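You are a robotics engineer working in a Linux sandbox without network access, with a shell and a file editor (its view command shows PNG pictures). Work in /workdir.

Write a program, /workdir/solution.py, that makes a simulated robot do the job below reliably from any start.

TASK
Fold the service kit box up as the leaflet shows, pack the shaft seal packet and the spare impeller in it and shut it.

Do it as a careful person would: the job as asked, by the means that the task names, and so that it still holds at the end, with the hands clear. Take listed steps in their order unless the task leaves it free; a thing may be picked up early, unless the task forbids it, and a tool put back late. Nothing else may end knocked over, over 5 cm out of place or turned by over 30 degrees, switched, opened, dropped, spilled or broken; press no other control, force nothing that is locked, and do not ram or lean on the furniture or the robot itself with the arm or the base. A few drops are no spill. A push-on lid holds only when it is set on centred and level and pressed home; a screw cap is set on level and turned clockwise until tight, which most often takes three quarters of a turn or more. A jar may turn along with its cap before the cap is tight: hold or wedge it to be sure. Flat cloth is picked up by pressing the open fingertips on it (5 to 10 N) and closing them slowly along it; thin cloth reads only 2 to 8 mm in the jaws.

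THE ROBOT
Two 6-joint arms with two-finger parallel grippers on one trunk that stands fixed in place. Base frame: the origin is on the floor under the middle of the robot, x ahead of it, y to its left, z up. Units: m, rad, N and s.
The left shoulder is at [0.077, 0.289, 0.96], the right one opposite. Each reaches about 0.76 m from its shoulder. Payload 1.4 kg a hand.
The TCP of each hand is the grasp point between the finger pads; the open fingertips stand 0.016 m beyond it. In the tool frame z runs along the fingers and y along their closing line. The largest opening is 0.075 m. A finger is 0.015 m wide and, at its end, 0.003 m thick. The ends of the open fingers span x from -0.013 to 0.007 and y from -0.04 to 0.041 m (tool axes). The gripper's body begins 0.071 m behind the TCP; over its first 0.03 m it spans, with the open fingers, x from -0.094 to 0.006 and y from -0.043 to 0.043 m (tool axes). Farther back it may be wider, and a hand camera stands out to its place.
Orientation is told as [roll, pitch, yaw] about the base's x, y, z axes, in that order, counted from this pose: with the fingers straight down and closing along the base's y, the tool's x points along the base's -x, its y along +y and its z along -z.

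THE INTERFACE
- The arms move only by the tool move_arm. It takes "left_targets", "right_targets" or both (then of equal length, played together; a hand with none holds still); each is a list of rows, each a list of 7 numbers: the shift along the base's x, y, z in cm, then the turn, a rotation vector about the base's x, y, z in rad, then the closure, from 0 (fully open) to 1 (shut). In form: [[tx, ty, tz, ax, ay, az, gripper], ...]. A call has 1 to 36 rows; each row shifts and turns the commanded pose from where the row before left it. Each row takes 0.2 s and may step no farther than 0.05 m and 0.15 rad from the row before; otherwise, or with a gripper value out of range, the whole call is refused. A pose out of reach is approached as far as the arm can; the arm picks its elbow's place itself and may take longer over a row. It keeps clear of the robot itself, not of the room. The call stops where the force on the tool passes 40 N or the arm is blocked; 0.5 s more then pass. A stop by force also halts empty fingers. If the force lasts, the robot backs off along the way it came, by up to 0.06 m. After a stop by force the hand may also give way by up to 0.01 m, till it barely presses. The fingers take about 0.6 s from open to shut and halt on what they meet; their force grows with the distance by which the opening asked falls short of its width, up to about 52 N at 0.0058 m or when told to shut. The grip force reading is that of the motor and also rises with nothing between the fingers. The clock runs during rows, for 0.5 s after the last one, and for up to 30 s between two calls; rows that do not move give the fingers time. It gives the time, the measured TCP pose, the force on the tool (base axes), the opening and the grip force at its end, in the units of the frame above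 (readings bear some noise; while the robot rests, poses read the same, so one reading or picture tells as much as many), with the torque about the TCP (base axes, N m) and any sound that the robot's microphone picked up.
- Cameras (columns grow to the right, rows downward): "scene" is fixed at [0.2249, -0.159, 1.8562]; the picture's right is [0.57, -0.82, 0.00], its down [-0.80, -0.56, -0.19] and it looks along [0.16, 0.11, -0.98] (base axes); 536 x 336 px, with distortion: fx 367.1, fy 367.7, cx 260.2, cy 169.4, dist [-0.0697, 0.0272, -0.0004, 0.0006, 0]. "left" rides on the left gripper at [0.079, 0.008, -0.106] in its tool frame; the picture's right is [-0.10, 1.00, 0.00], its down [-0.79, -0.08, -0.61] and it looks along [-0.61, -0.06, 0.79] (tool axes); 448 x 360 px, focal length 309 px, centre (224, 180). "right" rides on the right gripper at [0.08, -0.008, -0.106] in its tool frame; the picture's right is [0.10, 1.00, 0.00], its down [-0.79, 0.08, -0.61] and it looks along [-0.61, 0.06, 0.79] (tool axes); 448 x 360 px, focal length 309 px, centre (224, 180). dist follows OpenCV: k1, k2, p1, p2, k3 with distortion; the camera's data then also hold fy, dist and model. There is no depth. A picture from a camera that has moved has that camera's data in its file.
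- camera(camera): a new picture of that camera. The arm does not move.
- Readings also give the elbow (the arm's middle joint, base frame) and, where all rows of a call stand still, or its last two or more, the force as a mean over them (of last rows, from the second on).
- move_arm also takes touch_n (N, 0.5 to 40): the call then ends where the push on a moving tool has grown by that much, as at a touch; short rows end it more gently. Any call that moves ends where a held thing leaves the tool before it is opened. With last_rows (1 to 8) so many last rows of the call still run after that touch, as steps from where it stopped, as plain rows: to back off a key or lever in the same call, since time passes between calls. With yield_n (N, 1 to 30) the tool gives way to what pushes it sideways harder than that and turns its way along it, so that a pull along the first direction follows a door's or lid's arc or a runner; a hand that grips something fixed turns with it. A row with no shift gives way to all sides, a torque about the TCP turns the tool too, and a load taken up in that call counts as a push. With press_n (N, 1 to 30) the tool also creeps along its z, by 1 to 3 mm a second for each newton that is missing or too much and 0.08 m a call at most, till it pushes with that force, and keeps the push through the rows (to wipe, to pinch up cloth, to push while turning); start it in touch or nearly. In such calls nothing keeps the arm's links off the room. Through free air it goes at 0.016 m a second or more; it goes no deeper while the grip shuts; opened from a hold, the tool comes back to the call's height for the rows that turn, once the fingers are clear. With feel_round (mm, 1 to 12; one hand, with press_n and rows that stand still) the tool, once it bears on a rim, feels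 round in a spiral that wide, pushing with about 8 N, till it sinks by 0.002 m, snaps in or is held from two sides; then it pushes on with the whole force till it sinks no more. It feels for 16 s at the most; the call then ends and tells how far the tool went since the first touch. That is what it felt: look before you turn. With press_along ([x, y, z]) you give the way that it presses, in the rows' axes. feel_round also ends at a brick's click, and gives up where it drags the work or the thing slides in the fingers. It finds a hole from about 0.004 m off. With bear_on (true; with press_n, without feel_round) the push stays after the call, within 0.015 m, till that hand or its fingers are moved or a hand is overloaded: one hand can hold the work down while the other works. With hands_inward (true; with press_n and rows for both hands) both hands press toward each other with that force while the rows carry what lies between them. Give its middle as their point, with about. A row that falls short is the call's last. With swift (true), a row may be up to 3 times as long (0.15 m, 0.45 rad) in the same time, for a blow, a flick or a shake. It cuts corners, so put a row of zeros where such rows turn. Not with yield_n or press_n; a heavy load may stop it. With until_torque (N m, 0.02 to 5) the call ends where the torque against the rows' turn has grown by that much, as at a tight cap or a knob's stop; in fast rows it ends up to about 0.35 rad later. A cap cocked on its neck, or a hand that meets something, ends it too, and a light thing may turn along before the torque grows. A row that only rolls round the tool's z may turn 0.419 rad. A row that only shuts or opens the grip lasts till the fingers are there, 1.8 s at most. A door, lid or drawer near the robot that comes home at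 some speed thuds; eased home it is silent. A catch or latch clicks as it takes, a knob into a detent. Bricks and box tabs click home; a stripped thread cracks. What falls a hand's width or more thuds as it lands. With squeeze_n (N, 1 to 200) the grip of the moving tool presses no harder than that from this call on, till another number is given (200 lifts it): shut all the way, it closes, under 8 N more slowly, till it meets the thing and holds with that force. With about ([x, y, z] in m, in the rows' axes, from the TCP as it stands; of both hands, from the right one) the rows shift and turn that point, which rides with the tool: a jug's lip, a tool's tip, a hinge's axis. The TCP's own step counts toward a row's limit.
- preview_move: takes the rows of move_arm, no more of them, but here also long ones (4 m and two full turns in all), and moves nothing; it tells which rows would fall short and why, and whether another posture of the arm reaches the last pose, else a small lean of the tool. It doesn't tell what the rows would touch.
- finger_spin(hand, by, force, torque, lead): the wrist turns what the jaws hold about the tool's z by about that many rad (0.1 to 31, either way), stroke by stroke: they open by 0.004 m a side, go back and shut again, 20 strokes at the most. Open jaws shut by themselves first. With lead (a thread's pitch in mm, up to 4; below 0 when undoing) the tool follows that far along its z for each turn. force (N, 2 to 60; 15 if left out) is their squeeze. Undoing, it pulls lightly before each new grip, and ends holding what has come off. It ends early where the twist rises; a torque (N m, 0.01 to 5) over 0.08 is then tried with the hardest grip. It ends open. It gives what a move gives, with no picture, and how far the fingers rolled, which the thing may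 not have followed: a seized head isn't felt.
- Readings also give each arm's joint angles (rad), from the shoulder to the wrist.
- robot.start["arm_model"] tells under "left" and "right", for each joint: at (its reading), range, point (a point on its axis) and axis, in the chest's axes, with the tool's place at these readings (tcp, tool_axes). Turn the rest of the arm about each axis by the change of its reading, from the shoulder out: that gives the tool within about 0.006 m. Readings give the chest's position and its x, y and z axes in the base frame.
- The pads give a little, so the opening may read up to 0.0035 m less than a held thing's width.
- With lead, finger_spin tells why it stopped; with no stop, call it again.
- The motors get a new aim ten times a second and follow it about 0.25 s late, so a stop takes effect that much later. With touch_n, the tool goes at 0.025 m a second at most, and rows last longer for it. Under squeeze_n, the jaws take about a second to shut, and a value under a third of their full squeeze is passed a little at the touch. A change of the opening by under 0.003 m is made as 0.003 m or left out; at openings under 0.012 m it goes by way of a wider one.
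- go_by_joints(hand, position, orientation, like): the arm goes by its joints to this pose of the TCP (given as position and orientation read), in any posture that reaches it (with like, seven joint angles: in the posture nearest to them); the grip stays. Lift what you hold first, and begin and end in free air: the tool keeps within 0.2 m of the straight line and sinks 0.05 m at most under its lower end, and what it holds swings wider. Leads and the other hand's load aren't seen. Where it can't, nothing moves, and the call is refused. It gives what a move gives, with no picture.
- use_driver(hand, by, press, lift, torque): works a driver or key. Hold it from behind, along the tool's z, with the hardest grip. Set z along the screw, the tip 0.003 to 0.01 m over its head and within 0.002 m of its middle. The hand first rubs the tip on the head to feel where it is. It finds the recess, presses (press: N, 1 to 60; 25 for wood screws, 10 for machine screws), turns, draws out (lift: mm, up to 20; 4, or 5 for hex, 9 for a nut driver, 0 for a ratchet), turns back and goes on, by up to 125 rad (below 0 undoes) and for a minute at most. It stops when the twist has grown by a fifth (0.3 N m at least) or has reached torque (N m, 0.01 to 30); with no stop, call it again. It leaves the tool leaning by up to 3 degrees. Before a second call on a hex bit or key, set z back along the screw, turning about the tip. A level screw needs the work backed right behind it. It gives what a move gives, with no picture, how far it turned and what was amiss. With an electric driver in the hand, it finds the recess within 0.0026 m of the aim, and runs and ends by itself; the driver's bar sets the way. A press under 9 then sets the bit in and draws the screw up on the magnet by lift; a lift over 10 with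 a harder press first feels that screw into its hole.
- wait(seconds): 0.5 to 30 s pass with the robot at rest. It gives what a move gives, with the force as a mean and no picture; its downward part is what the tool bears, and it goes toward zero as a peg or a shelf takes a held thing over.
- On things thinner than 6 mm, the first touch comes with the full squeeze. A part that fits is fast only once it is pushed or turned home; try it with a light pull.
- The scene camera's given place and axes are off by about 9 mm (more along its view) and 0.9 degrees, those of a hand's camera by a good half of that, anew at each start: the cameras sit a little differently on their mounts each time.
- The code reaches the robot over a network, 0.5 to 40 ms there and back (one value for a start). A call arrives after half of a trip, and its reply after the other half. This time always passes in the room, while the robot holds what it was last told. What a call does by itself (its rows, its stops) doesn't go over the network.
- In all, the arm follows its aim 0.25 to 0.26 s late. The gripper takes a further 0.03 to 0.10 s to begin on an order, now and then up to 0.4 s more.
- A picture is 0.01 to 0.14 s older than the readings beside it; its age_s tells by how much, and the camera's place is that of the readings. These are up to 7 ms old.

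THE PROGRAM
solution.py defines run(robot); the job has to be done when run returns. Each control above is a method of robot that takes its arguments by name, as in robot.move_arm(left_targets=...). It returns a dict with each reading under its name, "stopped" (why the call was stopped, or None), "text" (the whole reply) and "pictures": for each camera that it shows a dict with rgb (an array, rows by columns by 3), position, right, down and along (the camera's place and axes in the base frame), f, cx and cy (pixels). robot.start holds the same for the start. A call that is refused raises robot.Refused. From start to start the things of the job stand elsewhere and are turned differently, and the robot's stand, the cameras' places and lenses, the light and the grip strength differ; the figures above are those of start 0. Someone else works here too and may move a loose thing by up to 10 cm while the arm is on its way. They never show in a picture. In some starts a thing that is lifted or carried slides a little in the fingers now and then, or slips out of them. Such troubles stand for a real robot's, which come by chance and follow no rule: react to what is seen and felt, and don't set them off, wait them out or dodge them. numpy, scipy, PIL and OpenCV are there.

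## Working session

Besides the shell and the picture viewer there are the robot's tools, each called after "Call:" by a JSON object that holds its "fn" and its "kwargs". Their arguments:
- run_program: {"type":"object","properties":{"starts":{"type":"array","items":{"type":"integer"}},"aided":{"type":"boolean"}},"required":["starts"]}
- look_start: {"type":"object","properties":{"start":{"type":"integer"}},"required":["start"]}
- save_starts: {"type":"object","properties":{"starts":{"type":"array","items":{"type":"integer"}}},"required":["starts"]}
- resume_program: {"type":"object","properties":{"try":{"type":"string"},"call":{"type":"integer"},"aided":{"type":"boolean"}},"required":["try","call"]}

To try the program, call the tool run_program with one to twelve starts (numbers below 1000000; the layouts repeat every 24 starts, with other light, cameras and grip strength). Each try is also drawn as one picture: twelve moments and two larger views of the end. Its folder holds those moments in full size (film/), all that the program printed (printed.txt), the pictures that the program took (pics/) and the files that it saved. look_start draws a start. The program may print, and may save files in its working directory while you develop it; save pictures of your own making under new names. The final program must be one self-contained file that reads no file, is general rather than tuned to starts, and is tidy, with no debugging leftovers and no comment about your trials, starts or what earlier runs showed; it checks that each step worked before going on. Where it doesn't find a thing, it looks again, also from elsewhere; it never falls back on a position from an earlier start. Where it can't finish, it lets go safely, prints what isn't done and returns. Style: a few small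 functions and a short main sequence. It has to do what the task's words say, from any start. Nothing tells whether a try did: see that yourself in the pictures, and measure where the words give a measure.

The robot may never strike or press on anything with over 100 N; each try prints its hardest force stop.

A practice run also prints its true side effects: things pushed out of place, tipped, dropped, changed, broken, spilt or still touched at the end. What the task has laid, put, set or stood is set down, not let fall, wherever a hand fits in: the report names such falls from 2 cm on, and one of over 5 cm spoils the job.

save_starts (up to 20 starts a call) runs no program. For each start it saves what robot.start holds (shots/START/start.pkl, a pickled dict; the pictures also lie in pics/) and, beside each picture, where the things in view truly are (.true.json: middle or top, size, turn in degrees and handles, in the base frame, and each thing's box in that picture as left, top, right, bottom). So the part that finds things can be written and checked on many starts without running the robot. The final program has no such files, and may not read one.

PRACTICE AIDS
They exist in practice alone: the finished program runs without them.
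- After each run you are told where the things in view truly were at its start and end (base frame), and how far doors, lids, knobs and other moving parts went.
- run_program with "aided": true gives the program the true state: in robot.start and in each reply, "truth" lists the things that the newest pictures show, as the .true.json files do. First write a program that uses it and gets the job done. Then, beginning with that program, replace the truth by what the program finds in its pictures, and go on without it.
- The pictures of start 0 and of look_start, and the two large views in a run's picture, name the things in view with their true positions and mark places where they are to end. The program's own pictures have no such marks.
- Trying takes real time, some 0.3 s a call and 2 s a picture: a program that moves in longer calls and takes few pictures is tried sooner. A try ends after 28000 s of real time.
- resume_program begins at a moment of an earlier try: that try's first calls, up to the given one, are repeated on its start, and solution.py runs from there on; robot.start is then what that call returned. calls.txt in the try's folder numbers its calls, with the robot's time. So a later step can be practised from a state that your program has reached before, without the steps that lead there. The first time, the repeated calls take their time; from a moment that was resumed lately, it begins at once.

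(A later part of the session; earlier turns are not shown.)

Call:
{"fn": "run_program", "kwargs": {"starts": [27,30,31,32,33,35,38,39,44,45,46,47], "aided": true}}

```text
start 27: the program ran to its end; ended at 1411 s after 711 calls; force stops 1, the hardest at 40 N; side effects: kit box is still touched; kit box back is still touched; kit box left front ear is still touched; picture: runs/121_start27/film.png
truly, at the start (base frame, m): service kit box middle [0.377, 0.13, 0.741], turned 60.0 degrees; shaft seal packet middle [0.538, -0.136, 0.749], turned -14.0 degrees; service kit box inside top [0.376, 0.13, 0.743], turned 60.0 degrees; spare impeller middle [0.641, -0.002, 0.748], turned -165.0 degrees; service kit box right back ear middle [0.344, 0.278, 0.741], turned to 0.0 degrees (shut 90.0, open 0.0); service kit box back wall middle [0.287, 0.181, 0.741], turned to -0.0 degrees (shut 90.0, open 0.0); service kit box right side middle [0.433, 0.228, 0.741], turned to -0.0 degrees (shut 90.0, open 0.0); service kit box right lid wing middle [0.25, 0.319, 0.741], turned to 0.0 degrees (shut 90.0, open 0.0); service kit box lid middle [0.202, 0.229, 0.741], turned to 0.0 degrees (shut 90.0, open 0.0); service kit box left back ear middle [0.232, 0.082, 0.741], turned to 0.0 degrees (shut 90.0, open 0.0); service kit box left lid wing middle [0.149, 0.141, 0.741], turned to 0.0 degrees (shut 90.0, open 0.0); service kit box left front ear middle [0.411, -0.019, 0.741], turned to -0.0 degrees (shut 90.0, open 0.0); service kit box left side middle [0.321, 0.031, 0.741], turned to -0.0 degrees (shut 90.0, open 0.0); service kit box right front ear middle [0.522, 0.177, 0.741], turned to -0.0 degrees (shut 90.0, open 0.0); service kit box lid flap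 middle [0.121, 0.275, 0.741], turned to 0.0 degrees (shut 90.0, open 0.0); service kit box front wall middle [0.467, 0.079, 0.741], turned to -0.0 degrees (shut 90.0, open 0.0)
truly, at the end (base frame, m): service kit box middle [0.409, 0.071, 0.741], turned 27.0 degrees; shaft seal packet middle [0.569, -0.216, 0.749], turned 16.0 degrees; service kit box inside top [0.408, 0.073, 0.743], turned 27.0 degrees; spare impeller middle [0.634, -0.119, 0.748], turned -164.0 degrees; service kit box left front ear middle [0.388, -0.021, 0.771], turned to 89.1 degrees (shut 90.0, open 0.0); service kit box front wall middle [0.455, -0.02, 0.747], turned to 12.2 degrees (shut 90.0, open 0.0); service kit box back wall middle [0.362, 0.164, 0.741], turned to 0.1 degrees (shut 90.0, open 0.0); service kit box inner wall middle [0.461, -0.033, 0.783], turned to 15.7 degrees (shut 90.0, open 0.0); service kit box wall top middle [0.466, -0.043, 0.756], turned to 85.6 degrees (shut 90.0, open 0.0); service kit box right front ear middle [0.493, 0.03, 0.767], turned to 87.1 degrees (shut 90.0, open 0.0); service kit box right back ear middle [0.455, 0.205, 0.768], turned to -32.5 degrees (shut 90.0, open 0.0); service kit box right side middle [0.485, 0.11, 0.768], turned to 91.7 degrees (shut 90.0, open 0.0); service kit box left side middle [0.329, 0.031, 0.768], turned to 84.3 degrees (shut 90.0, open 0.0); service kit box lid middle [0.318, 0.251, 0.741], turned to -0.1 degrees (shut 90.0, open 0.0); service kit box right lid wing middle [0.408, 0.3, 0.742], turned to 0.1 degrees (shut 90.0, open 0.0); service kit box left lid wing middle [0.225, 0.208, 0.742], turned to 0.2 degrees (shut 90.0, open 0.0)
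truly, parts that move: service kit box right back ear turns from 90 (shut) to 0 (open) degrees: 0 at the start, -67.4 to 0.1 on the way, -32.5 at the end; service kit box back wall turns from 90 (shut) to 0 (open) degrees: -0 at the start, -1 to 0.2 on the way, 0.1 at the end; service kit box right side turns from 90 (shut) to 0 (open) degrees: -0 at the start, -0 to 157.7 on the way, 91.7 at the end; service kit box right lid wing turns from 90 (shut) to 0 (open) degrees: 0 at the start, 0 to 0.2 on the way, 0.1 at the end; service kit box lid turns from 90 (shut) to 0 (open) degrees: 0 at the start, -0.3 to 1.1 on the way, -0.1 at the end; service kit box left back ear turns from 90 (shut) to 0 (open) degrees: 0 at the start, -44.5 to 0 on the way, -20.8 at the end; service kit box left lid wing turns from 90 (shut) to 0 (open) degrees: 0 at the start, 0 to 0.3 on the way, 0.2 at the end; service kit box left front ear turns from 90 (shut) to 0 (open) degrees: -0 at the start, -44.6 to 148.4 on the way, 89.1 at the end

start 30: the program ran to its end; ended at 1425 s after 694 calls; force stops 0; side effects: none; picture: runs/121_start30/film.png
truly, at the start (base frame, m): service kit box middle [0.407, 0.17, 0.741], turned 81.0 degrees; shaft seal packet middle [0.667, 0.104, 0.749], turned -34.0 degrees; service kit box inside top [0.405, 0.17, 0.743], turned 81.0 degrees; spare impeller middle [0.67, -0.059, 0.748], turned 103.0 degrees; service kit box back wall middle [0.305, 0.185, 0.741], turned to -0.0 degrees (shut 90.0, open 0.0); service kit box right back ear middle [0.323, 0.297, 0.741], turned to 0.0 degrees (shut 90.0, open 0.0); service kit box right side middle [0.424, 0.281, 0.741], turned to -0.0 degrees (shut 90.0, open 0.0);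 service kit box lid middle [0.208, 0.2, 0.741], turned to -0.0 degrees (shut 90.0, open 0.0); service kit box right lid wing middle [0.22, 0.302, 0.741], turned to 0.0 degrees (shut 90.0, open 0.0); service kit box left back ear middle [0.288, 0.074, 0.741], turned to 0.0 degrees (shut 90.0, open 0.0); service kit box left side middle [0.39, 0.058, 0.741], turned to -0.0 degrees (shut 90.0, open 0.0); service kit box left lid wing middle [0.189, 0.1, 0.741], turned to 0.0 degrees (shut 90.0, open 0.0); service kit box front wall middle [0.509, 0.154, 0.741], turned to -0.0 degrees (shut 90.0, open 0.0); service kit box right front ear middle [0.525, 0.266, 0.741], turned to -0.0 degrees (shut 90.0, open 0.0); service kit box wall top middle [0.538, 0.149, 0.741], turned to -0.0 degrees (shut 90.0, open 0.0); service kit box left front ear middle [0.491, 0.042, 0.741], turned to -0.0 degrees (shut 90.0, open 0.0)
truly, at the end (base frame, m): service kit box middle [0.432, 0.054, 0.741], turned 10.0 degrees; shaft seal packet middle [0.461, 0.066, 0.752], turned 10.0 degrees; service kit box inside top [0.431, 0.056, 0.743], turned 10.0 degrees; spare impeller middle [0.394, 0.05, 0.751], turned 89.0 degrees; service kit box wall top middle [0.444, -0.019, 0.795], turned to 84.8 degrees (shut 90.0, open 0.0); service kit box left back ear middle [0.363, 0.117, 0.768], turned to 89.5 degrees (shut 90.0, open 0.0); service kit box front wall middle [0.445, -0.022, 0.768], turned to 89.5 degrees (shut 90.0, open 0.0); service kit box back wall middle [0.419, 0.13, 0.768], turned to 87.7 degrees (shut 90.0, open 0.0); service kit box inner wall middle [0.443, -0.015, 0.769], turned to 94.4 degrees (shut 90.0, open 0.0); service kit box lid flap middle [0.443, -0.01, 0.771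], turned to 86.9 degrees (shut 90.0, open 0.0); service kit box right back ear middle [0.476, 0.136, 0.768], turned to 89.5 degrees (shut 90.0, open 0.0); service kit box left side middle [0.347, 0.039, 0.768], turned to 90.1 degrees (shut 90.0, open 0.0); service kit box left lid wing middle [0.352, 0.044, 0.774], turned to 95.5 degrees (shut 90.0, open 0.0); service kit box right front ear middle [0.501, -0.009, 0.768], turned to 89.6 degrees (shut 90.0, open 0.0); service kit box lid middle [0.431, 0.061, 0.794], turned to 92.9 degrees (shut 90.0, open 0.0)
truly, parts that move: service kit box back wall turns from 90 (shut) to 0 (open) degrees: -0 at the start, -1.1 to 90.5 on the way, 87.7 at the end; service kit box right back ear turns from 90 (shut) to 0 (open) degrees: 0 at the start, -44.3 to 142.5 on the way, 89.5 at the end; service kit box right side turns from 90 (shut) to 0 (open) degrees: -0 at the start, -0 to 150.8 on the way, 89.5 at the end; service kit box lid turns from 90 (shut) to 0 (open) degrees: -0 at the start, -0.6 to 92.9 on the way, 92.9 at the end; service kit box right lid wing turns from 90 (shut) to 0 (open) degrees: 0 at the start, 0 to 165.2 on the way, 95.7 at the end; service kit box left back ear turns from 90 (shut) to 0 (open) degrees: 0 at the start, -44.4 to 148.1 on the way, 89.5 at the end; service kit box left side turns from 90 (shut) to 0 (open) degrees: -0 at the start, -0.1 to 150.9 on the way, 90.1 at the end; service kit box left lid wing turns from 90 (shut) to 0 (open) degrees: 0 at the start, 0 to 164.8 on the way, 95.5 at the end
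/workdir/dev/p1b.py:40: RuntimeWarning: overflow encountered in multiply
  return CELL * cv2.distanceTransform((~mask).astype(np.uint8), cv2.DIST_L2, 5)

start 31: the program ran to its end; ended at 1736 s after 832 calls; force stops 0; side effects: kit box flap is still touched; kit box right side is still touched; kit box roll is still touched; picture: runs/121_start31/film.png
truly, at the start (base frame, m): service kit box middle [0.505, 0.152, 0.741], turned 30.0 degrees; shaft seal packet middle [0.485, -0.172, 0.749], turned 76.0 degrees; service kit box inside top [0.504, 0.154, 0.743], turned 30.0 degrees; spare impeller middle [0.357, -0.129, 0.748], turned -65.0 degrees; service kit box left back ear middle [0.356, 0.185, 0.741], turned to 0.0 degrees (shut 90.0, open 0.0); service kit box left lid wing middle [0.314, 0.279, 0.741], turned to 0.0 degrees (shut 90.0, open 0.0); service kit box left side middle [0.406, 0.096, 0.741], turned to -0.0 degrees (shut 90.0, open 0.0); service kit box back wall middle [0.453, 0.242, 0.741], turned to -0.0 degrees (shut 90.0, open 0.0); service kit box lid middle [0.405, 0.327, 0.741], turned to 0.0 degrees (shut 90.0, open 0.0); service kit box left front ear middle [0.457, 0.007, 0.741], turned to -0.0 degrees (shut 90.0, open 0.0); service kit box lid flap middle [0.358, 0.408, 0.741], turned to 0.0 degrees (shut 90.0, open 0.0); service kit box front wall middle [0.556, 0.063, 0.741], turned to -0.0 degrees (shut 90.0, open 0.0); service kit box right lid wing middle [0.492, 0.381, 0.741], turned to 0.0 degrees (shut 90.0, open 0.0); service kit box right back ear middle [0.552, 0.297, 0.741], turned to 0.0 degrees (shut 90.0, open 0.0); service kit box wall top middle [0.571, 0.037, 0.741], turned to -0.0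 degrees (shut 90.0, open 0.0); service kit box right side middle [0.603, 0.208, 0.741], turned to -0.0 degrees (shut 90.0, open 0.0)
truly, at the end (base frame, m): service kit box middle [0.419, 0.054, 0.741], turned 4.0 degrees; shaft seal packet middle [0.532, -0.235, 0.749], turned -1.0 degrees; service kit box inside top [0.419, 0.055, 0.743], turned 4.0 degrees; service kit box lid flap middle [0.402, 0.278, 0.87], turned to 54.8 degrees (shut 90.0, open 0.0); service kit box right side middle [0.506, 0.06, 0.768], turned to 89.8 degrees (shut 90.0, open 0.0); service kit box lid middle [0.405, 0.233, 0.798], turned to 39.9 degrees (shut 90.0, open 0.0); service kit box wall top middle [0.425, -0.02, 0.795], turned to 87.4 degrees (shut 90.0, open 0.0); service kit box inner wall middle [0.425, -0.016, 0.769], turned to 91.8 degrees (shut 90.0, open 0.0); service kit box front wall middle [0.425, -0.023, 0.768], turned to 89.5 degrees (shut 90.0, open 0.0); service kit box left lid wing middle [0.328, 0.215, 0.814], turned to 98.8 degrees (shut 90.0, open 0.0); service kit box back wall middle [0.411, 0.156, 0.744], turned to 5.7 degrees (shut 90.0, open 0.0); service kit box left side middle [0.333, 0.047, 0.768], turned to 89.8 degrees (shut 90.0, open 0.0); service kit box left back ear middle [0.356, 0.124, 0.768], turned to 87.0 degrees (shut 90.0, open 0.0); leaflet middle [0.789, 0.272, 0.873], turned -93.0 degrees
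truly, parts that move: service kit box left back ear turns from 90 (shut) to 0 (open) degrees: 0 at the start, -71.5 to 147.1 on the way, 87 at the end; service kit box left lid wing turns from 90 (shut) to 0 (open) degrees: 0 at the start, 0 to 172 on the way, 98.8 at the end; service kit box left side turns from 90 (shut) to 0 (open) degrees: -0 at the start, -0 to 158.8 on the way, 89.8 at the end; service kit box back wall turns from 90 (shut) to 0 (open) degrees: -0 at the start, -1.6 to 51.1 on the way, 5.7 at the end; service kit box lid turns from 90 (shut) to 0 (open) degrees: 0 at the start, -0.4 to 74.4 on the way, 39.9 at the end; service kit box left front ear turns from 90 (shut) to 0 (open) degrees: -0 at the start, -71.5 to 148.6 on the way, 89.6 at the end; service kit box lid flap turns from 90 (shut) to 0 (open) degrees: 0 at the start, 0 to 134.3 on the way, 54.8 at the end; service kit box front wall turns from 90 (shut) to 0 (open) degrees: -0 at the start, -0 to 90.5 on the way, 89.5 at the end

start 32: the program ran to its end; ended at 1481 s after 702 calls; force stops 0; side effects: none; picture: runs/121_start32/film.png
truly, at the start (base frame, m): service kit box middle [0.388, 0.226, 0.741], turned 28.0 degrees; shaft seal packet middle [0.597, 0.011, 0.749], turned 83.0 degrees; service kit box inside top [0.387, 0.227, 0.743], turned 28.0 degrees; spare impeller middle [0.521, -0.056, 0.748], turned 74.0 degrees; service kit box left back ear middle [0.24, 0.263, 0.741], turned to 0.0 degrees (shut 90.0, open 0.0); service kit box back wall middle [0.34, 0.317, 0.741], turned to -0.0 degrees (shut 90.0, open 0.0); service kit box left side middle [0.288, 0.172, 0.741], turned to -0.0 degrees (shut 90.0, open 0.0); service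 kit box left lid wing middle [0.202, 0.358, 0.741], turned to 0.0 degrees (shut 90.0, open 0.0); service kit box lid middle [0.293, 0.403, 0.741], turned to 0.0 degrees (shut 90.0, open 0.0); service kit box right back ear middle [0.44, 0.369, 0.741], turned to 0.0 degrees (shut 90.0, open 0.0); service kit box left front ear middle [0.337, 0.082, 0.741], turned to -0.0 degrees (shut 90.0, open 0.0); service kit box front wall middle [0.437, 0.135, 0.741], turned to -0.0 degrees (shut 90.0, open 0.0); service kit box right side middle [0.488, 0.279, 0.741], turned to -0.0 degrees (shut 90.0, open 0.0); service kit box right lid wing middle [0.382, 0.454, 0.741], turned to 0.0 degrees (shut 90.0, open 0.0); service kit box wall top middle [0.451, 0.108, 0.741], turned to -0.0 degrees (shut 90.0, open 0.0); service kit box inner wall middle [0.465, 0.082, 0.741], turned to -0.0 degrees (shut 90.0, open 0.0)
truly, at the end (base frame, m): service kit box middle [0.403, 0.064, 0.741], turned 1.0 degrees; shaft seal packet middle [0.597, -0.151, 0.749], turned 84.0 degrees; service kit box inside top [0.403, 0.065, 0.743], turned 1.0 degrees; spare impeller middle [0.668, -0.237, 0.748], turned 60.0 degrees; service kit box lid flap middle [0.398, 0.291, 0.871], turned to 52.5 degrees (shut 90.0, open 0.0); service kit box left lid wing middle [0.317, 0.23, 0.815], turned to 89.3 degrees (shut 90.0, open 0.0); service kit box lid middle [0.399, 0.243, 0.799], turned to 38.1 degrees (shut 90.0, open 0.0); service kit box right lid wing middle [0.481, 0.233, 0.815], turned to 92.1 degrees (shut 90.0, open 0.0); service kit box left back ear middle [0.344, 0.137, 0.768], turned to 87.1 degrees (shut 90.0, open 0.0); service kit box wall top middle [0.404, -0.01, 0.795], turned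 to 88.2 degrees (shut 90.0, open 0.0); service kit box back wall middle [0.401, 0.167, 0.745], turned to 7.1 degrees (shut 90.0, open 0.0); service kit box front wall middle [0.404, -0.013, 0.768], turned to 89.5 degrees (shut 90.0, open 0.0); service kit box inner wall middle [0.404, -0.006, 0.769], turned to 91.0 degrees (shut 90.0, open 0.0); leaflet middle [0.593, 0.562, 0.873], turned -32.0 degrees; service kit box right back ear middle [0.459, 0.143, 0.768], turned to 79.5 degrees (shut 90.0, open 0.0); service kit box left side middle [0.316, 0.062, 0.768], turned to 89.1 degrees (shut 90.0, open 0.0)
truly, parts that move: service kit box left back ear turns from 90 (shut) to 0 (open) degrees: 0 at the start, -32.8 to 148.6 on the way, 87.1 at the end; service kit box back wall turns from 90 (shut) to 0 (open) degrees: -0 at the start, -1.7 to 46.7 on the way, 7.1 at the end; service kit box left side turns from 90 (shut) to 0 (open) degrees: -0 at the start, -0.2 to 148 on the way, 89.1 at the end; service kit box left lid wing turns from 90 (shut) to 0 (open) degrees: 0 at the start, 0 to 154.6 on the way, 89.3 at the end; service kit box lid turns from 90 (shut) to 0 (open) degrees: 0 at the start, -0.3 to 77.2 on the way, 38.1 at the end; service kit box right back ear turns from 90 (shut) to 0 (open) degrees: 0 at the start, -61.6 to 134.6 on the way, 79.5 at the end; service kit box left front ear turns from 90 (shut) to 0 (open) degrees: -0 at the start, -32.9 to 148.1 on the way, 89.6 at the end; service kit box front wall turns from 90 (shut) to 0 (open) degrees: -0 at the start, -0 to 90.3 on the way, 89.5 at the end

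start 33: the program ran to its end; ended at 1546 s after 822 calls; force stops 0; side effects: none; picture: runs/121_start33/film.png
truly, at the start (base frame, m): service kit box middle [0.285, 0.142, 0.741], turned 40.0 degrees; shaft seal packet middle [0.557, -0.002, 0.749], turned -164.0 degrees; service kit box inside top [0.284, 0.143, 0.743], turned 40.0 degrees; spare impeller middle [0.445, -0.078, 0.748], turned -162.0 degrees; service kit box right side middle [0.372, 0.214, 0.741], turned to -0.0 degrees (shut 90.0, open 0.0); service kit box right front ear middle [0.438, 0.135, 0.741], turned to -0.0 degrees (shut 90.0, open 0.0); service kit box front wall middle [0.351, 0.063, 0.741], turned to -0.0 degrees (shut 90.0, open 0.0); service kit box wall top middle [0.37, 0.04, 0.741], turned to -0.0 degrees (shut 90.0, open 0.0); service kit box right back ear middle [0.307, 0.293, 0.741], turned to 0.0 degrees (shut 90.0, open 0.0); service kit box back wall middle [0.219, 0.222, 0.741], turned to -0.0 degrees (shut 90.0, open 0.0); service kit box inner wall middle [0.389, 0.017, 0.741], turned to -0.0 degrees (shut 90.0, open 0.0); service kit box left side middle [0.198, 0.07, 0.741], turned to -0.0 degrees (shut 90.0, open 0.0); service kit box left front ear middle [0.264, -0.009, 0.741], turned to -0.0 degrees (shut 90.0, open 0.0); service kit box left back ear middle [0.133, 0.149, 0.741], turned to 0.0 degrees (shut 90.0, open 0.0); service kit box right lid wing middle [0.233, 0.365, 0.741], turned to 0.0 degrees (shut 90.0, open 0.0); leaflet middle [0.555, 0.391, 0.873], turned -41.0 degrees
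truly, at the end (base frame, m): service kit box middle [0.416, -0.007, 0.741], turned 11.0 degrees; service kit box wall top middle [0.43, -0.08, 0.795], turned to 80.3 degrees (shut 90.0, open 0.0); leaflet middle [0.555, 0.391, 0.873], turned -41.0 degrees; service kit box front wall middle [0.431, -0.083, 0.768], turned to 89.5 degrees (shut 90.0, open 0.0); service kit box inner wall middle [0.429, -0.076, 0.77], turned to 98.8 degrees (shut 90.0, open 0.0); service kit box lid flap middle [0.429, -0.071, 0.773], turned to 87.7 degrees (shut 90.0, open 0.0); service kit box left side middle [0.331, -0.024, 0.768], turned to 89.5 degrees (shut 90.0, open 0.0); service kit box left lid wing middle [0.335, -0.019, 0.775], turned to 90.8 degrees (shut 90.0, open 0.0); service kit box lid middle [0.415, 0.0, 0.795], turned to 92.0 degrees (shut 90.0, open 0.0); service kit box left back ear middle [0.346, 0.054, 0.768], turned to 89.5 degrees (shut 90.0, open 0.0); service kit box back wall middle [0.401, 0.069, 0.768], turned to 87.6 degrees (shut 90.0, open 0.0); service kit box right side middle [0.501, 0.009, 0.768], turned to 90.0 degrees (shut 90.0, open 0.0)
truly, parts that move: service kit box right side turns from 90 (shut) to 0 (open) degrees: -0 at the start, -0 to 152.1 on the way, 90 at the end; service kit box right front ear turns from 90 (shut) to 0 (open) degrees: -0 at the start, -48.8 to 147.3 on the way, 89.6 at the end; service kit box front wall turns from 90 (shut) to 0 (open) degrees: -0 at the start, -0.1 to 90.4 on the way, 89.5 at the end; service kit box wall top turns from 90 (shut) to 0 (open) degrees: -0 at the start, -0.2 to 92.7 on the way, 80.3 at the end; service kit box right back ear turns from 90 (shut) to 0 (open) degrees: 0 at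 the start, -48.8 to 137.5 on the way, 89.5 at the end; service kit box back wall turns from 90 (shut) to 0 (open) degrees: -0 at the start, -2.9 to 90.5 on the way, 87.6 at the end; service kit box inner wall turns from 90 (shut) to 0 (open) degrees: -0 at the start, -0.3 to 110.2 on the way, 98.8 at the end; service kit box left side turns from 90 (shut) to 0 (open) degrees: -0 at the start, -0 to 155.2 on the way, 89.5 at the end

start 35: the program ran to its end; ended at 1506 s after 738 calls; force stops 1, the hardest at 40 N; side effects: kit box left side is still touched; kit box roll is still touched; picture: runs/121_start35/film.png
truly, at the start (base frame, m): service kit box middle [0.321, 0.095, 0.741], turned 35.0 degrees; shaft seal packet middle [0.615, -0.089, 0.749], turned -44.0 degrees; service kit box inside top [0.32, 0.096, 0.743], turned 35.0 degrees; spare impeller middle [0.589, -0.188, 0.748], turned -150.0 degrees; service kit box right side middle [0.414, 0.16, 0.741], turned to -0.0 degrees (shut 90.0, open 0.0); service kit box right back ear middle [0.354, 0.244, 0.741], turned to 0.0 degrees (shut 90.0, open 0.0); service kit box back wall middle [0.262, 0.179, 0.741], turned to -0.0 degrees (shut 90.0, open 0.0); service kit box right front ear middle [0.472, 0.076, 0.741], turned to -0.0 degrees (shut 90.0, open 0.0); service kit box front wall middle [0.381, 0.01, 0.741], turned to -0.0 degrees (shut 90.0, open 0.0); service kit box right lid wing middle [0.287, 0.321, 0.741], turned to 0.0 degrees (shut 90.0, open 0.0); leaflet middle [0.592, 0.266, 0.873], turned -40.0 degrees; service kit box lid middle [0.205, 0.259, 0.741], turned to 0.0 degrees (shut 90.0, open 0.0); service kit box wall top middle [0.398, -0.014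, 0.741], turned to -0.0 degrees (shut 90.0, open 0.0); service kit box left side middle [0.229, 0.029, 0.741], turned to -0.0 degrees (shut 90.0, open 0.0); service kit box left back ear middle [0.17, 0.113, 0.741], turned to 0.0 degrees (shut 90.0, open 0.0); service kit box inner wall middle [0.415, -0.038, 0.741], turned to -0.0 degrees (shut 90.0, open 0.0)
truly, at the end (base frame, m): service kit box middle [0.452, -0.049, 0.743], turned -2.0 degrees; shaft seal packet middle [0.552, -0.291, 0.749], turned 5.0 degrees; service kit box inside top [0.452, -0.048, 0.744], turned -2.0 degrees; spare impeller middle [0.589, -0.188, 0.748], turned -150.0 degrees; service kit box left side middle [0.365, -0.047, 0.768], turned to 89.4 degrees (shut 90.0, open 0.0); service kit box lid flap middle [0.456, 0.172, 0.891], turned to 39.7 degrees (shut 90.0, open 0.0); service kit box inner wall middle [0.449, -0.119, 0.77], turned to 97.6 degrees (shut 90.0, open 0.0); service kit box wall top middle [0.449, -0.123, 0.796], turned to 81.6 degrees (shut 90.0, open 0.0); service kit box front wall middle [0.449, -0.126, 0.769], turned to 89.5 degrees (shut 90.0, open 0.0); service kit box lid middle [0.456, 0.124, 0.816], turned to 26.1 degrees (shut 90.0, open 0.0); service kit box left lid wing middle [0.367, 0.114, 0.83], turned to 73.5 degrees (shut 90.0, open 0.0); service kit box left back ear middle [0.396, 0.027, 0.769], turned to 87.3 degrees (shut 90.0, open 0.0); service kit box right lid wing middle [0.534, 0.109, 0.833], turned to 99.7 degrees (shut 90.0, open 0.0); service kit box back wall middle [0.454, 0.052, 0.753], turned to 22.2 degrees (shut 90.0, open 0.0); service kit box right side middle [0.538, -0.052, 0.77], turned to 90.4 degrees (shut 90.0, open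 0.0); service kit box right back ear middle [0.511, 0.025, 0.77], turned to 84.7 degrees (shut 90.0, open 0.0)
truly, parts that move: service kit box right side turns from 90 (shut) to 0 (open) degrees: -0 at the start, -0 to 149 on the way, 90.4 at the end; service kit box right back ear turns from 90 (shut) to 0 (open) degrees: 0 at the start, -37.1 to 135.6 on the way, 84.7 at the end; service kit box back wall turns from 90 (shut) to 0 (open) degrees: -0 at the start, -1.3 to 54.4 on the way, 22.2 at the end; service kit box right front ear turns from 90 (shut) to 0 (open) degrees: -0 at the start, -37.1 to 147.1 on the way, 89.6 at the end; service kit box front wall turns from 90 (shut) to 0 (open) degrees: -0 at the start, -0 to 90.5 on the way, 89.5 at the end; service kit box right lid wing turns from 90 (shut) to 0 (open) degrees: 0 at the start, 0 to 172 on the way, 99.7 at the end; service kit box lid turns from 90 (shut) to 0 (open) degrees: 0 at the start, -0.2 to 61.4 on the way, 26.1 at the end; service kit box wall top turns from 90 (shut) to 0 (open) degrees: -0 at the start, -0.1 to 96.8 on the way, 81.6 at the end

start 38: the program ran to its end; ended at 1116 s after 560 calls; force stops 0; side effects: none; picture: runs/121_start38/film.png
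truly, at the start (base frame, m): service kit box middle [0.329, 0.16, 0.741], turned 53.0 degrees; shaft seal packet middle [0.714, 0.013, 0.749], turned -110.0 degrees; service kit box inside top [0.328, 0.161, 0.743], turned 53.0 degrees; spare impeller middle [0.527, -0.103, 0.748], turned 18.0 degrees; service kit box back wall middle [0.247, 0.223, 0.741], turned to -0.0 degrees (shut 90.0, open 0.0); service kit box right back ear middle [0.316, 0.312, 0.741], turned to 0.0 degrees (shut 90.0, open 0.0); service kit box right side middle [0.398, 0.25, 0.741], turned to -0.0 degrees (shut 90.0, open 0.0); service kit box lid middle [0.169, 0.282, 0.741], turned to 0.0 degrees (shut 90.0, open 0.0); service kit box right lid wing middle [0.229, 0.365, 0.741], turned to 0.0 degrees (shut 90.0, open 0.0); service kit box left back ear middle [0.179, 0.132, 0.741], turned to 0.0 degrees (shut 90.0, open 0.0); service kit box left side middle [0.26, 0.07, 0.741], turned to -0.0 degrees (shut 90.0, open 0.0); service kit box front wall middle [0.411, 0.097, 0.741], turned to -0.0 degrees (shut 90.0, open 0.0); service kit box right front ear middle [0.479, 0.187, 0.741], turned to -0.0 degrees (shut 90.0, open 0.0); service kit box left lid wing middle [0.105, 0.203, 0.741], turned to 0.0 degrees (shut 90.0, open 0.0); service kit box wall top middle [0.435, 0.079, 0.741], turned to -0.0 degrees (shut 90.0, open 0.0); service kit box lid flap middle [0.095, 0.339, 0.741], turned to 0.0 degrees (shut 90.0, open 0.0)
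truly, at the end (base frame, m): service kit box middle [0.419, 0.047, 0.741], turned 8.0 degrees; shaft seal packet middle [0.45, 0.054, 0.752], turned -171.0 degrees; service kit box inside top [0.419, 0.049, 0.743], turned 8.0 degrees; spare impeller middle [0.385, 0.041, 0.751], turned 20.0 degrees; service kit box wall top middle [0.429, -0.026, 0.795], turned to 83.4 degrees (shut 90.0, open 0.0); service kit box front wall middle [0.43, -0.029, 0.768], turned to 89.5 degrees (shut 90.0, open 0.0); service kit box inner wall middle [0.429, -0.022, 0.769], turned to 95.8 degrees (shut 90.0, open 0.0); service kit box lid flap middle [0.428, -0.018, 0.774], turned to 87.8 degrees (shut 90.0, open 0.0); service kit box left back ear middle [0.352, 0.111, 0.768], turned to 89.5 degrees (shut 90.0, open 0.0); service kit box right front ear middle [0.486, -0.018, 0.768], turned to 89.6 degrees (shut 90.0, open 0.0); service kit box left side middle [0.333, 0.035, 0.768], turned to 90.0 degrees (shut 90.0, open 0.0); leaflet middle [0.621, 0.452, 0.873], turned -39.0 degrees; service kit box right back ear middle [0.465, 0.128, 0.768], turned to 89.5 degrees (shut 90.0, open 0.0); service kit box lid middle [0.418, 0.054, 0.795], turned to 91.9 degrees (shut 90.0, open 0.0)
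truly, parts that move: service kit box back wall turns from 90 (shut) to 0 (open) degrees: -0 at the start, -2.4 to 90.5 on the way, 87.6 at the end; service kit box right back ear turns from 90 (shut) to 0 (open) degrees: 0 at the start, -67.8 to 138.4 on the way, 89.5 at the end; service kit box right side turns from 90 (shut) to 0 (open) degrees: -0 at the start, -0 to 157.7 on the way, 89.5 at the end; service kit box lid turns from 90 (shut) to 0 (open) degrees: 0 at the start, -0.3 to 92.2 on the way, 91.9 at the end; service kit box right lid wing turns from 90 (shut) to 0 (open) degrees: 0 at the start, 0 to 153 on the way, 89.1 at the end; service kit box left back ear turns from 90 (shut) to 0 (open) degrees: 0 at the start, -57.1 to 148.1 on the way, 89.5 at the end; service kit box left side turns from 90 (shut) to 0 (open) degrees: -0 at the start, -0 to 154.5 on the way, 90 at the end; service kit box front wall turns from 90 (shut) to 0 (open) degrees: -0 at the start, -0 to 90.2 on the way, 89.5 at the end

start 39: the program ran to its end; ended at 81 s after 48 calls; force stops 0; side effects: none; picture: runs/121_start39/film.png
truly, at the start (base frame, m): service kit box middle [0.514, 0.137, 0.741], turned 20.0 degrees; shaft seal packet middle [0.575, -0.131, 0.749], turned -72.0 degrees; service kit box inside top [0.514, 0.139, 0.743], turned 20.0 degrees; spare impeller middle [0.392, -0.103, 0.748], turned -92.0 degrees; service kit box left back ear middle [0.373, 0.195, 0.741], turned to 0.0 degrees (shut 90.0, open 0.0); service kit box left side middle [0.408, 0.099, 0.741], turned to -0.0 degrees (shut 90.0, open 0.0); service kit box left lid wing middle [0.348, 0.295, 0.741], turned to 0.0 degrees (shut 90.0, open 0.0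); service kit box back wall middle [0.479, 0.235, 0.741], turned to -0.0 degrees (shut 90.0, open 0.0); service kit box lid middle [0.445, 0.327, 0.741], turned to 0.0 degrees (shut 90.0, open 0.0); service kit box left front ear middle [0.443, 0.002, 0.741], turned to -0.0 degrees (shut 90.0, open 0.0); service kit box front wall middle [0.549, 0.04, 0.741], turned to -0.0 degrees (shut 90.0, open 0.0); service kit box lid flap middle [0.413, 0.414, 0.741], turned to 0.0 degrees (shut 90.0, open 0.0); service kit box right back ear middle [0.585, 0.272, 0.741], turned to 0.0 degrees (shut 90.0, open 0.0); service kit box wall top middle [0.56, 0.012, 0.741], turned to -0.0 degrees (shut 90.0, open 0.0); service kit box right side middle [0.62, 0.176, 0.741], turned to -0.0 degrees (shut 90.0, open 0.0); service kit box right lid wing middle [0.54, 0.365, 0.741], turned to 0.0 degrees (shut 90.0, open 0.0)
truly, at the end (base frame, m): service kit box middle [0.514, 0.137, 0.741], turned 20.0 degrees; shaft seal packet middle [0.575, -0.131, 0.749], turned -72.0 degrees; service kit box inside top [0.514, 0.139, 0.743], turned 20.0 degrees; spare impeller middle [0.392, -0.103, 0.748], turned -92.0 degrees; service kit box left lid wing middle [0.348, 0.295, 0.741], turned to 0.0 degrees (shut 90.0, open 0.0); service kit box lid flap middle [0.413, 0.414, 0.741], turned to 0.0 degrees (shut 90.0, open 0.0); service kit box lid middle [0.445, 0.327, 0.741], turned to 0.0 degrees (shut 90.0, open 0.0); service kit box left back ear middle [0.373, 0.195, 0.741], turned to 0.0 degrees (shut 90.0, open 0.0); service kit box back wall middle [0.479, 0.235, 0.741], turned to -0.0 degrees (shut 90.0, open 0.0); service kit box right lid wing middle [0.54, 0.365, 0.741], turned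 to 0.0 degrees (shut 90.0, open 0.0); service kit box left front ear middle [0.443, 0.002, 0.741], turned to -0.0 degrees (shut 90.0, open 0.0); service kit box left side middle [0.408, 0.099, 0.741], turned to -0.0 degrees (shut 90.0, open 0.0); service kit box right back ear middle [0.585, 0.272, 0.741], turned to 0.0 degrees (shut 90.0, open 0.0)
truly, parts that move: service kit box left back ear turns from 90 (shut) to 0 (open) degrees: 0 at the start, 0 to 0 on the way, 0 at the end; service kit box left side turns from 90 (shut) to 0 (open) degrees: -0 at the start, -0 to -0 on the way, -0 at the end; service kit box left lid wing turns from 90 (shut) to 0 (open) degrees: 0 at the start, 0 to 0 on the way, 0 at the end; service kit box back wall turns from 90 (shut) to 0 (open) degrees: -0 at the start, -0 to -0 on the way, -0 at the end; service kit box lid turns from 90 (shut) to 0 (open) degrees: 0 at the start, 0 to 0 on the way, 0 at the end; service kit box left front ear turns from 90 (shut) to 0 (open) degrees: -0 at the start, -0 to -0 on the way, -0 at the end; service kit box front wall turns from 90 (shut) to 0 (open) degrees: -0 at the start, -0 to -0 on the way, -0 at the end; service kit box lid flap turns from 90 (shut) to 0 (open) degrees: 0 at the start, 0 to 0 on the way, 0 at the end

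start 44: the program ran to its end; ended at 1151 s after 598 calls; force stops 0; side effects: kit box is still touched; kit box inner is still touched; picture: runs/121_start44/film.png
truly, at the start (base frame, m): service kit box middle [0.52, 0.179, 0.741], turned 33.0 degrees; shaft seal packet middle [0.563, -0.173, 0.749], turned 131.0 degrees; service kit box inside top [0.519, 0.18, 0.743], turned 33.0 degrees; spare impeller middle [0.408, -0.087, 0.748], turned 178.0 degrees; service kit box lid flap middle [0.358, 0.425, 0.741], turned to 0.0 degrees (shut 90.0, open 0.0); service kit box left lid wing middle [0.322, 0.293, 0.741], turned to 0.0 degrees (shut 90.0, open 0.0); service kit box lid middle [0.41, 0.347, 0.741], turned to -0.0 degrees (shut 90.0, open 0.0); service kit box right lid wing middle [0.493, 0.406, 0.741], turned to 0.0 degrees (shut 90.0, open 0.0); service kit box left back ear middle [0.369, 0.202, 0.741], turned to 0.0 degrees (shut 90.0, open 0.0); service kit box back wall middle [0.463, 0.265, 0.741], turned to -0.0 degrees (shut 90.0, open 0.0); service kit box right back ear middle [0.558, 0.326, 0.741], turned to 0.0 degrees (shut 90.0, open 0.0)
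truly, at the end (base frame, m): service kit box middle [0.404, 0.068, 0.741], turned 25.0 degrees; shaft seal packet middle [0.523, -0.278, 0.749], turned -177.0 degrees; service kit box inside top [0.403, 0.069, 0.743], turned 25.0 degrees; spare impeller middle [0.42, -0.278, 0.748], turned 148.0 degrees; service kit box front wall middle [0.447, -0.026, 0.744], turned to 5.8 degrees (shut 90.0, open 0.0); service kit box inner wall middle [0.454, -0.043, 0.774], turned to 75.8 degrees (shut 90.0, open 0.0); service kit box left front ear middle [0.376, -0.027, 0.775], turned to 88.3 degrees (shut 90.0, open 0.0); service kit box wall top middle [0.459, -0.052, 0.749], turned to 38.3 degrees (shut 90.0, open 0.0); service kit box right side middle [0.483, 0.104, 0.768], turned to 90.1 degrees (shut 90.0, open 0.0); service kit box right front ear middle [0.487, 0.024, 0.768], turned to 87.7 degrees (shut 90.0, open 0.0); service kit box back wall middle [0.361, 0.162, 0.741], turned to 0.1 degrees (shut 90.0, open 0.0); service kit box right back ear middle [0.456, 0.199, 0.768], turned to -31.0 degrees (shut 90.0, open 0.0); service kit box left side middle [0.319, 0.029, 0.767], turned to 75.0 degrees (shut 90.0, open 0.0); service kit box left back ear middle [0.269, 0.117, 0.765], turned to -18.1 degrees (shut 90.0, open 0.0); service kit box lid middle [0.32, 0.251, 0.742], turned to -0.1 degrees (shut 90.0, open 0.0); service kit box right lid wing middle [0.412, 0.296, 0.742], turned to 0.2 degrees (shut 90.0, open 0.0)
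truly, parts that move: service kit box lid flap turns from 90 (shut) to 0 (open) degrees: 0 at the start, 0 to 0.6 on the way, 0.3 at the end; service kit box left lid wing turns from 90 (shut) to 0 (open) degrees: 0 at the start, 0 to 0.1 on the way, 0 at the end; service kit box lid turns from 90 (shut) to 0 (open) degrees: -0 at the start, -0.5 to 1.1 on the way, -0.1 at the end; service kit box right lid wing turns from 90 (shut) to 0 (open) degrees: 0 at the start, 0 to 0.4 on the way, 0.2 at the end; service kit box left back ear turns from 90 (shut) to 0 (open) degrees: 0 at the start, -39.6 to 0.3 on the way, -18.1 at the end; service kit box back wall turns from 90 (shut) to 0 (open) degrees: -0 at the start, -1 to 0.2 on the way, 0.1 at the end; service kit box right back ear turns from 90 (shut) to 0 (open) degrees: 0 at the start, -62.7 to 0.2 on the way, -31 at the end; service kit box left side turns from 90 (shut) to 0 (open) degrees: -0 at the start, -0.1 to 149.6 on the way, 75 at the end

start 45: the program ran to its end; ended at 113 s after 88 calls; force stops 0; side effects: none; picture: runs/121_start45/film.png
truly, at the start (base frame, m): service kit box middle [0.501, 0.055, 0.741], turned 19.0 degrees; shaft seal packet middle [0.767, -0.179, 0.749], turned -83.0 degrees; service kit box inside top [0.5, 0.056, 0.743], turned 19.0 degrees; spare impeller middle [0.632, -0.221, 0.748], turned -42.0 degrees; service kit box lid flap middle [0.407, 0.334, 0.741], turned to 0.0 degrees (shut 90.0, open 0.0); service kit box lid middle [0.436, 0.245, 0.741], turned to 0.0 degrees (shut 90.0, open 0.0); service kit box left lid wing middle [0.339, 0.216, 0.741], turned to 0.0 degrees (shut 90.0, open 0.0); service kit box right lid wing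 middle [0.532, 0.281, 0.741], turned to 0.0 degrees (shut 90.0, open 0.0); service kit box back wall middle [0.468, 0.152, 0.741], turned to -0.0 degrees (shut 90.0, open 0.0); service kit box left back ear middle [0.361, 0.116, 0.741], turned to 0.0 degrees (shut 90.0, open 0.0); service kit box right back ear middle [0.575, 0.188, 0.741], turned to 0.0 degrees (shut 90.0, open 0.0)
truly, at the end (base frame, m): service kit box middle [0.501, 0.055, 0.741], turned 19.0 degrees; shaft seal packet middle [0.767, -0.179, 0.749], turned -83.0 degrees; service kit box inside top [0.5, 0.056, 0.743], turned 19.0 degrees; spare impeller middle [0.632, -0.221, 0.748], turned -42.0 degrees; service kit box lid flap middle [0.407, 0.334, 0.741], turned to 0.0 degrees (shut 90.0, open 0.0); service kit box left lid wing middle [0.339, 0.216, 0.741], turned to 0.0 degrees (shut 90.0, open 0.0); service kit box lid middle [0.436, 0.245, 0.741], turned to 0.0 degrees (shut 90.0, open 0.0); service kit box left back ear middle [0.361, 0.116, 0.741], turned to 0.0 degrees (shut 90.0, open 0.0); service kit box right lid wing middle [0.532, 0.281, 0.741], turned to 0.0 degrees (shut 90.0, open 0.0); service kit box back wall middle [0.468, 0.152, 0.741], turned to -0.0 degrees (shut 90.0, open 0.0); service kit box right back ear middle [0.575, 0.188, 0.741], turned to 0.0 degrees (shut 90.0, open 0.0); service kit box left side middle [0.393, 0.018, 0.741], turned to -0.0 degrees (shut 90.0, open 0.0); service kit box left front ear middle [0.426, -0.079, 0.741], turned to -0.0 degrees (shut 90.0, open 0.0); service kit box right side middle [0.608, 0.091, 0.741], turned to -0.0 degrees (shut 90.0, open 0.0); service kit box inner wall middle [0.552, -0.1, 0.741], turned to -0.0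 degrees (shut 90.0, open 0.0); service kit box wall top middle [0.543, -0.072, 0.741], turned to -0.0 degrees (shut 90.0, open 0.0)
truly, parts that move: service kit box lid flap turns from 90 (shut) to 0 (open) degrees: 0 at the start, 0 to 0 on the way, 0 at the end; service kit box lid turns from 90 (shut) to 0 (open) degrees: 0 at the start, 0 to 0 on the way, 0 at the end; service kit box left lid wing turns from 90 (shut) to 0 (open) degrees: 0 at the start, 0 to 0 on the way, 0 at the end; service kit box right lid wing turns from 90 (shut) to 0 (open) degrees: 0 at the start, 0 to 0 on the way, 0 at the end; service kit box back wall turns from 90 (shut) to 0 (open) degrees: -0 at the start, -0 to -0 on the way, -0 at the end; service kit box left back ear turns from 90 (shut) to 0 (open) degrees: 0 at the start, 0 to 0 on the way, 0 at the end; service kit box right back ear turns from 90 (shut) to 0 (open) degrees: 0 at the start, 0 to 0 on the way, 0 at the end; service kit box left front ear turns from 90 (shut) to 0 (open) degrees: -0 at the start, -0 to -0 on the way, -0 at the end

start 46: the program ran to its end; ended at 1573 s after 757 calls; force stops 1, the hardest at 40 N; side effects: none; picture: runs/121_start46/film.png
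truly, at the start (base frame, m): service kit box middle [0.37, 0.162, 0.741], turned 77.0 degrees; shaft seal packet middle [0.499, -0.041, 0.749], turned 20.0 degrees; service kit box inside top [0.368, 0.162, 0.743], turned 77.0 degrees; spare impeller middle [0.662, -0.001, 0.748], turned -176.0 degrees; service kit box back wall middle [0.269, 0.185, 0.741], turned to -0.0 degrees (shut 90.0, open 0.0); service kit box right side middle [0.395, 0.272, 0.741], turned to -0.0 degrees (shut 90.0, open 0.0); service kit box right back ear middle [0.295, 0.295, 0.741], turned to 0.0 degrees (shut 90.0, open 0.0); service kit box front wall middle [0.47, 0.138, 0.741], turned to -0.0 degrees (shut 90.0, open 0.0); service kit box left side middle [0.344, 0.051, 0.741], turned to 0.0 degrees (shut 90.0, open 0.0); service kit box left back ear middle [0.244, 0.074, 0.741], turned to 0.0 degrees (shut 90.0, open 0.0); service kit box right front ear middle [0.495, 0.249, 0.741], turned to -0.0 degrees (shut 90.0, open 0.0); service kit box lid middle [0.173, 0.206, 0.741], turned to -0.0 degrees (shut 90.0, open 0.0); service kit box wall top middle [0.499, 0.132, 0.741], turned to -0.0 degrees (shut 90.0, open 0.0); service kit box right lid wing middle [0.193, 0.307, 0.741], turned to 0.0 degrees (shut 90.0, open 0.0); service kit box left front ear middle [0.444, 0.028, 0.741], turned to -0.0 degrees (shut 90.0, open 0.0); service kit box inner wall middle [0.528, 0.125, 0.741], turned to -0.0 degrees (shut 90.0, open 0.0)
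truly, at the end (base frame, m): service kit box middle [0.387, 0.065, 0.741], turned 0.0 degrees; shaft seal packet middle [0.585, -0.173, 0.749], turned 17.0 degrees; service kit box inside top [0.387, 0.067, 0.743], turned 0.0 degrees; spare impeller middle [0.662, -0.001, 0.748], turned -176.0 degrees; service kit box lid flap middle [0.388, 0.298, 0.865], turned to 47.8 degrees (shut 90.0, open 0.0); service kit box left lid wing middle [0.306, 0.235, 0.81], turned to 90.5 degrees (shut 90.0, open 0.0); service kit box lid middle [0.388, 0.247, 0.794], turned to 40.8 degrees (shut 90.0, open 0.0); service kit box right lid wing middle [0.469, 0.235, 0.81], turned to 91.8 degrees (shut 90.0, open 0.0); leaflet middle [0.555, 0.493, 0.873], turned -32.0 degrees; service kit box left back ear middle [0.331, 0.14, 0.767], turned to 87.5 degrees (shut 90.0, open 0.0); service kit box back wall middle [0.387, 0.169, 0.743], turned to 2.9 degrees (shut 90.0, open 0.0); service kit box wall top middle [0.387, -0.008, 0.795], turned to 88.8 degrees (shut 90.0, open 0.0); service kit box front wall middle [0.387, -0.012, 0.768], turned to 89.5 degrees (shut 90.0, open 0.0); service kit box inner wall middle [0.387, -0.004, 0.769], turned to 90.4 degrees (shut 90.0, open 0.0); service kit box right back ear middle [0.446, 0.144, 0.768], turned to 78.4 degrees (shut 90.0, open 0.0); service kit box left side middle [0.301, 0.066, 0.768], turned to 91.2 degrees (shut 90.0, open 0.0)
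truly, parts that move: service kit box back wall turns from 90 (shut) to 0 (open) degrees: -0 at the start, -1 to 40.1 on the way, 2.9 at the end; service kit box right side turns from 90 (shut) to 0 (open) degrees: -0 at the start, -0 to 155.2 on the way, 89.1 at the end; service kit box right back ear turns from 90 (shut) to 0 (open) degrees: 0 at the start, -59.9 to 132.7 on the way, 78.4 at the end; service kit box front wall turns from 90 (shut) to 0 (open) degrees: -0 at the start, -0.1 to 90.5 on the way, 89.5 at the end; service kit box left side turns from 90 (shut) to 0 (open) degrees: 0 at the start, -0.1 to 154.1 on the way, 91.2 at the end; service kit box left back ear turns from 90 (shut) to 0 (open) degrees: 0 at the start, -55.7 to 148.4 on the way, 87.5 at the end; service kit box right front ear turns from 90 (shut) to 0 (open) degrees: -0 at the start, -59.9 to 147.5 on the way, 89.6 at the end; service kit box lid turns from 90 (shut) to 0 (open) degrees: -0 at the start, -0.2 to 86.9 on the way, 40.8 at the end

start 47: the program ran to its end; ended at 1651 s after 800 calls; force stops 0; side effects: none; picture: runs/121_start47/film.png
truly, at the start (base frame, m): service kit box middle [0.429, 0.195, 0.741], turned -17.0 degrees; shaft seal packet middle [0.627, -0.139, 0.749], turned 103.0 degrees; service kit box inside top [0.43, 0.196, 0.743], turned -17.0 degrees; spare impeller middle [0.365, -0.23, 0.748], turned 148.0 degrees; service kit box left front ear middle [0.292, 0.129, 0.741], turned to -0.0 degrees (shut 90.0, open 0.0); service kit box left side middle [0.321, 0.227, 0.741], turned to -0.0 degrees (shut 90.0, open 0.0); service kit box front wall middle [0.4, 0.096, 0.741], turned to -0.0 degrees (shut 90.0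, open 0.0); service kit box wall top middle [0.391, 0.067, 0.741], turned to -0.0 degrees (shut 90.0, open 0.0); service kit box inner wall middle [0.382, 0.039, 0.741], turned to -0.0 degrees (shut 90.0, open 0.0); service kit box left back ear middle [0.351, 0.325, 0.741], turned to 0.0 degrees (shut 90.0, open 0.0); service kit box back wall middle [0.459, 0.293, 0.741], turned to -0.0 degrees (shut 90.0, open 0.0); service kit box right front ear middle [0.508, 0.064, 0.741], turned to -0.0 degrees (shut 90.0, open 0.0); service kit box right side middle [0.538, 0.162, 0.741], turned to -0.0 degrees (shut 90.0, open 0.0); service kit box left lid wing middle [0.391, 0.42, 0.741], turned to 0.0 degrees (shut 90.0, open 0.0); service kit box right back ear middle [0.567, 0.26, 0.741], turned to 0.0 degrees (shut 90.0, open 0.0); service kit box lid middle [0.488, 0.387, 0.741], turned to 0.0 degrees (shut 90.0, open 0.0)
truly, at the end (base frame, m): service kit box middle [0.42, 0.059, 0.741], turned 3.0 degrees; shaft seal packet middle [0.538, -0.242, 0.749], turned 12.0 degrees; service kit box inside top [0.42, 0.061, 0.743], turned 3.0 degrees; spare impeller middle [0.428, -0.257, 0.748], turned 148.0 degrees; service kit box lid flap middle [0.41, 0.291, 0.87], turned to 39.8 degrees (shut 90.0, open 0.0); service kit box left lid wing middle [0.332, 0.223, 0.814], turned to 92.3 degrees (shut 90.0, open 0.0); service kit box lid middle [0.412, 0.239, 0.797], turned to 39.8 degrees (shut 90.0, open 0.0); service kit box right lid wing middle [0.494, 0.23, 0.814], turned to 92.5 degrees (shut 90.0, open 0.0); service kit box left back ear middle [0.36, 0.131, 0.768], turned to 87.0 degrees (shut 90.0, open 0.0); service kit box wall top middle [0.423, -0.015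, 0.795], turned to 88.8 degrees (shut 90.0, open 0.0); service kit box back wall middle [0.416, 0.162, 0.744], turned to 5.2 degrees (shut 90.0, open 0.0); service kit box front wall middle [0.424, -0.018, 0.768], turned to 89.5 degrees (shut 90.0, open 0.0); service kit box inner wall middle [0.423, -0.011, 0.769], turned to 90.4 degrees (shut 90.0, open 0.0); service kit box right back ear middle [0.475, 0.141, 0.768], turned to 78.3 degrees (shut 90.0, open 0.0); service kit box left side middle [0.334, 0.055, 0.768], turned to 90.7 degrees (shut 90.0, open 0.0)
truly, parts that move: service kit box left front ear turns from 90 (shut) to 0 (open) degrees: -0 at the start, -44.2 to 148.7 on the way, 89.6 at the end; service kit box left side turns from 90 (shut) to 0 (open) degrees: -0 at the start, -0 to 150.8 on the way, 90.7 at the end; service kit box front wall turns from 90 (shut) to 0 (open) degrees: -0 at the start, -0.1 to 90.2 on the way, 89.5 at the end; service kit box wall top turns from 90 (shut) to 0 (open) degrees: -0 at the start, -0.2 to 97.7 on the way, 88.8 at the end; service kit box inner wall turns from 90 (shut) to 0 (open) degrees: -0 at the start, -0.2 to 109.8 on the way, 90.4 at the end; service kit box left back ear turns from 90 (shut) to 0 (open) degrees: 0 at the start, -44.1 to 148.1 on the way, 87 at the end; service kit box back wall turns from 90 (shut) to 0 (open) degrees: -0 at the start, -4.1 to 35.2 on the way, 5.2 at the end; service kit box right front ear turns from 90 (shut) to 0 (open) degrees: -0 at the start, -72 to 147 on the way, 89.6 at the end
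```

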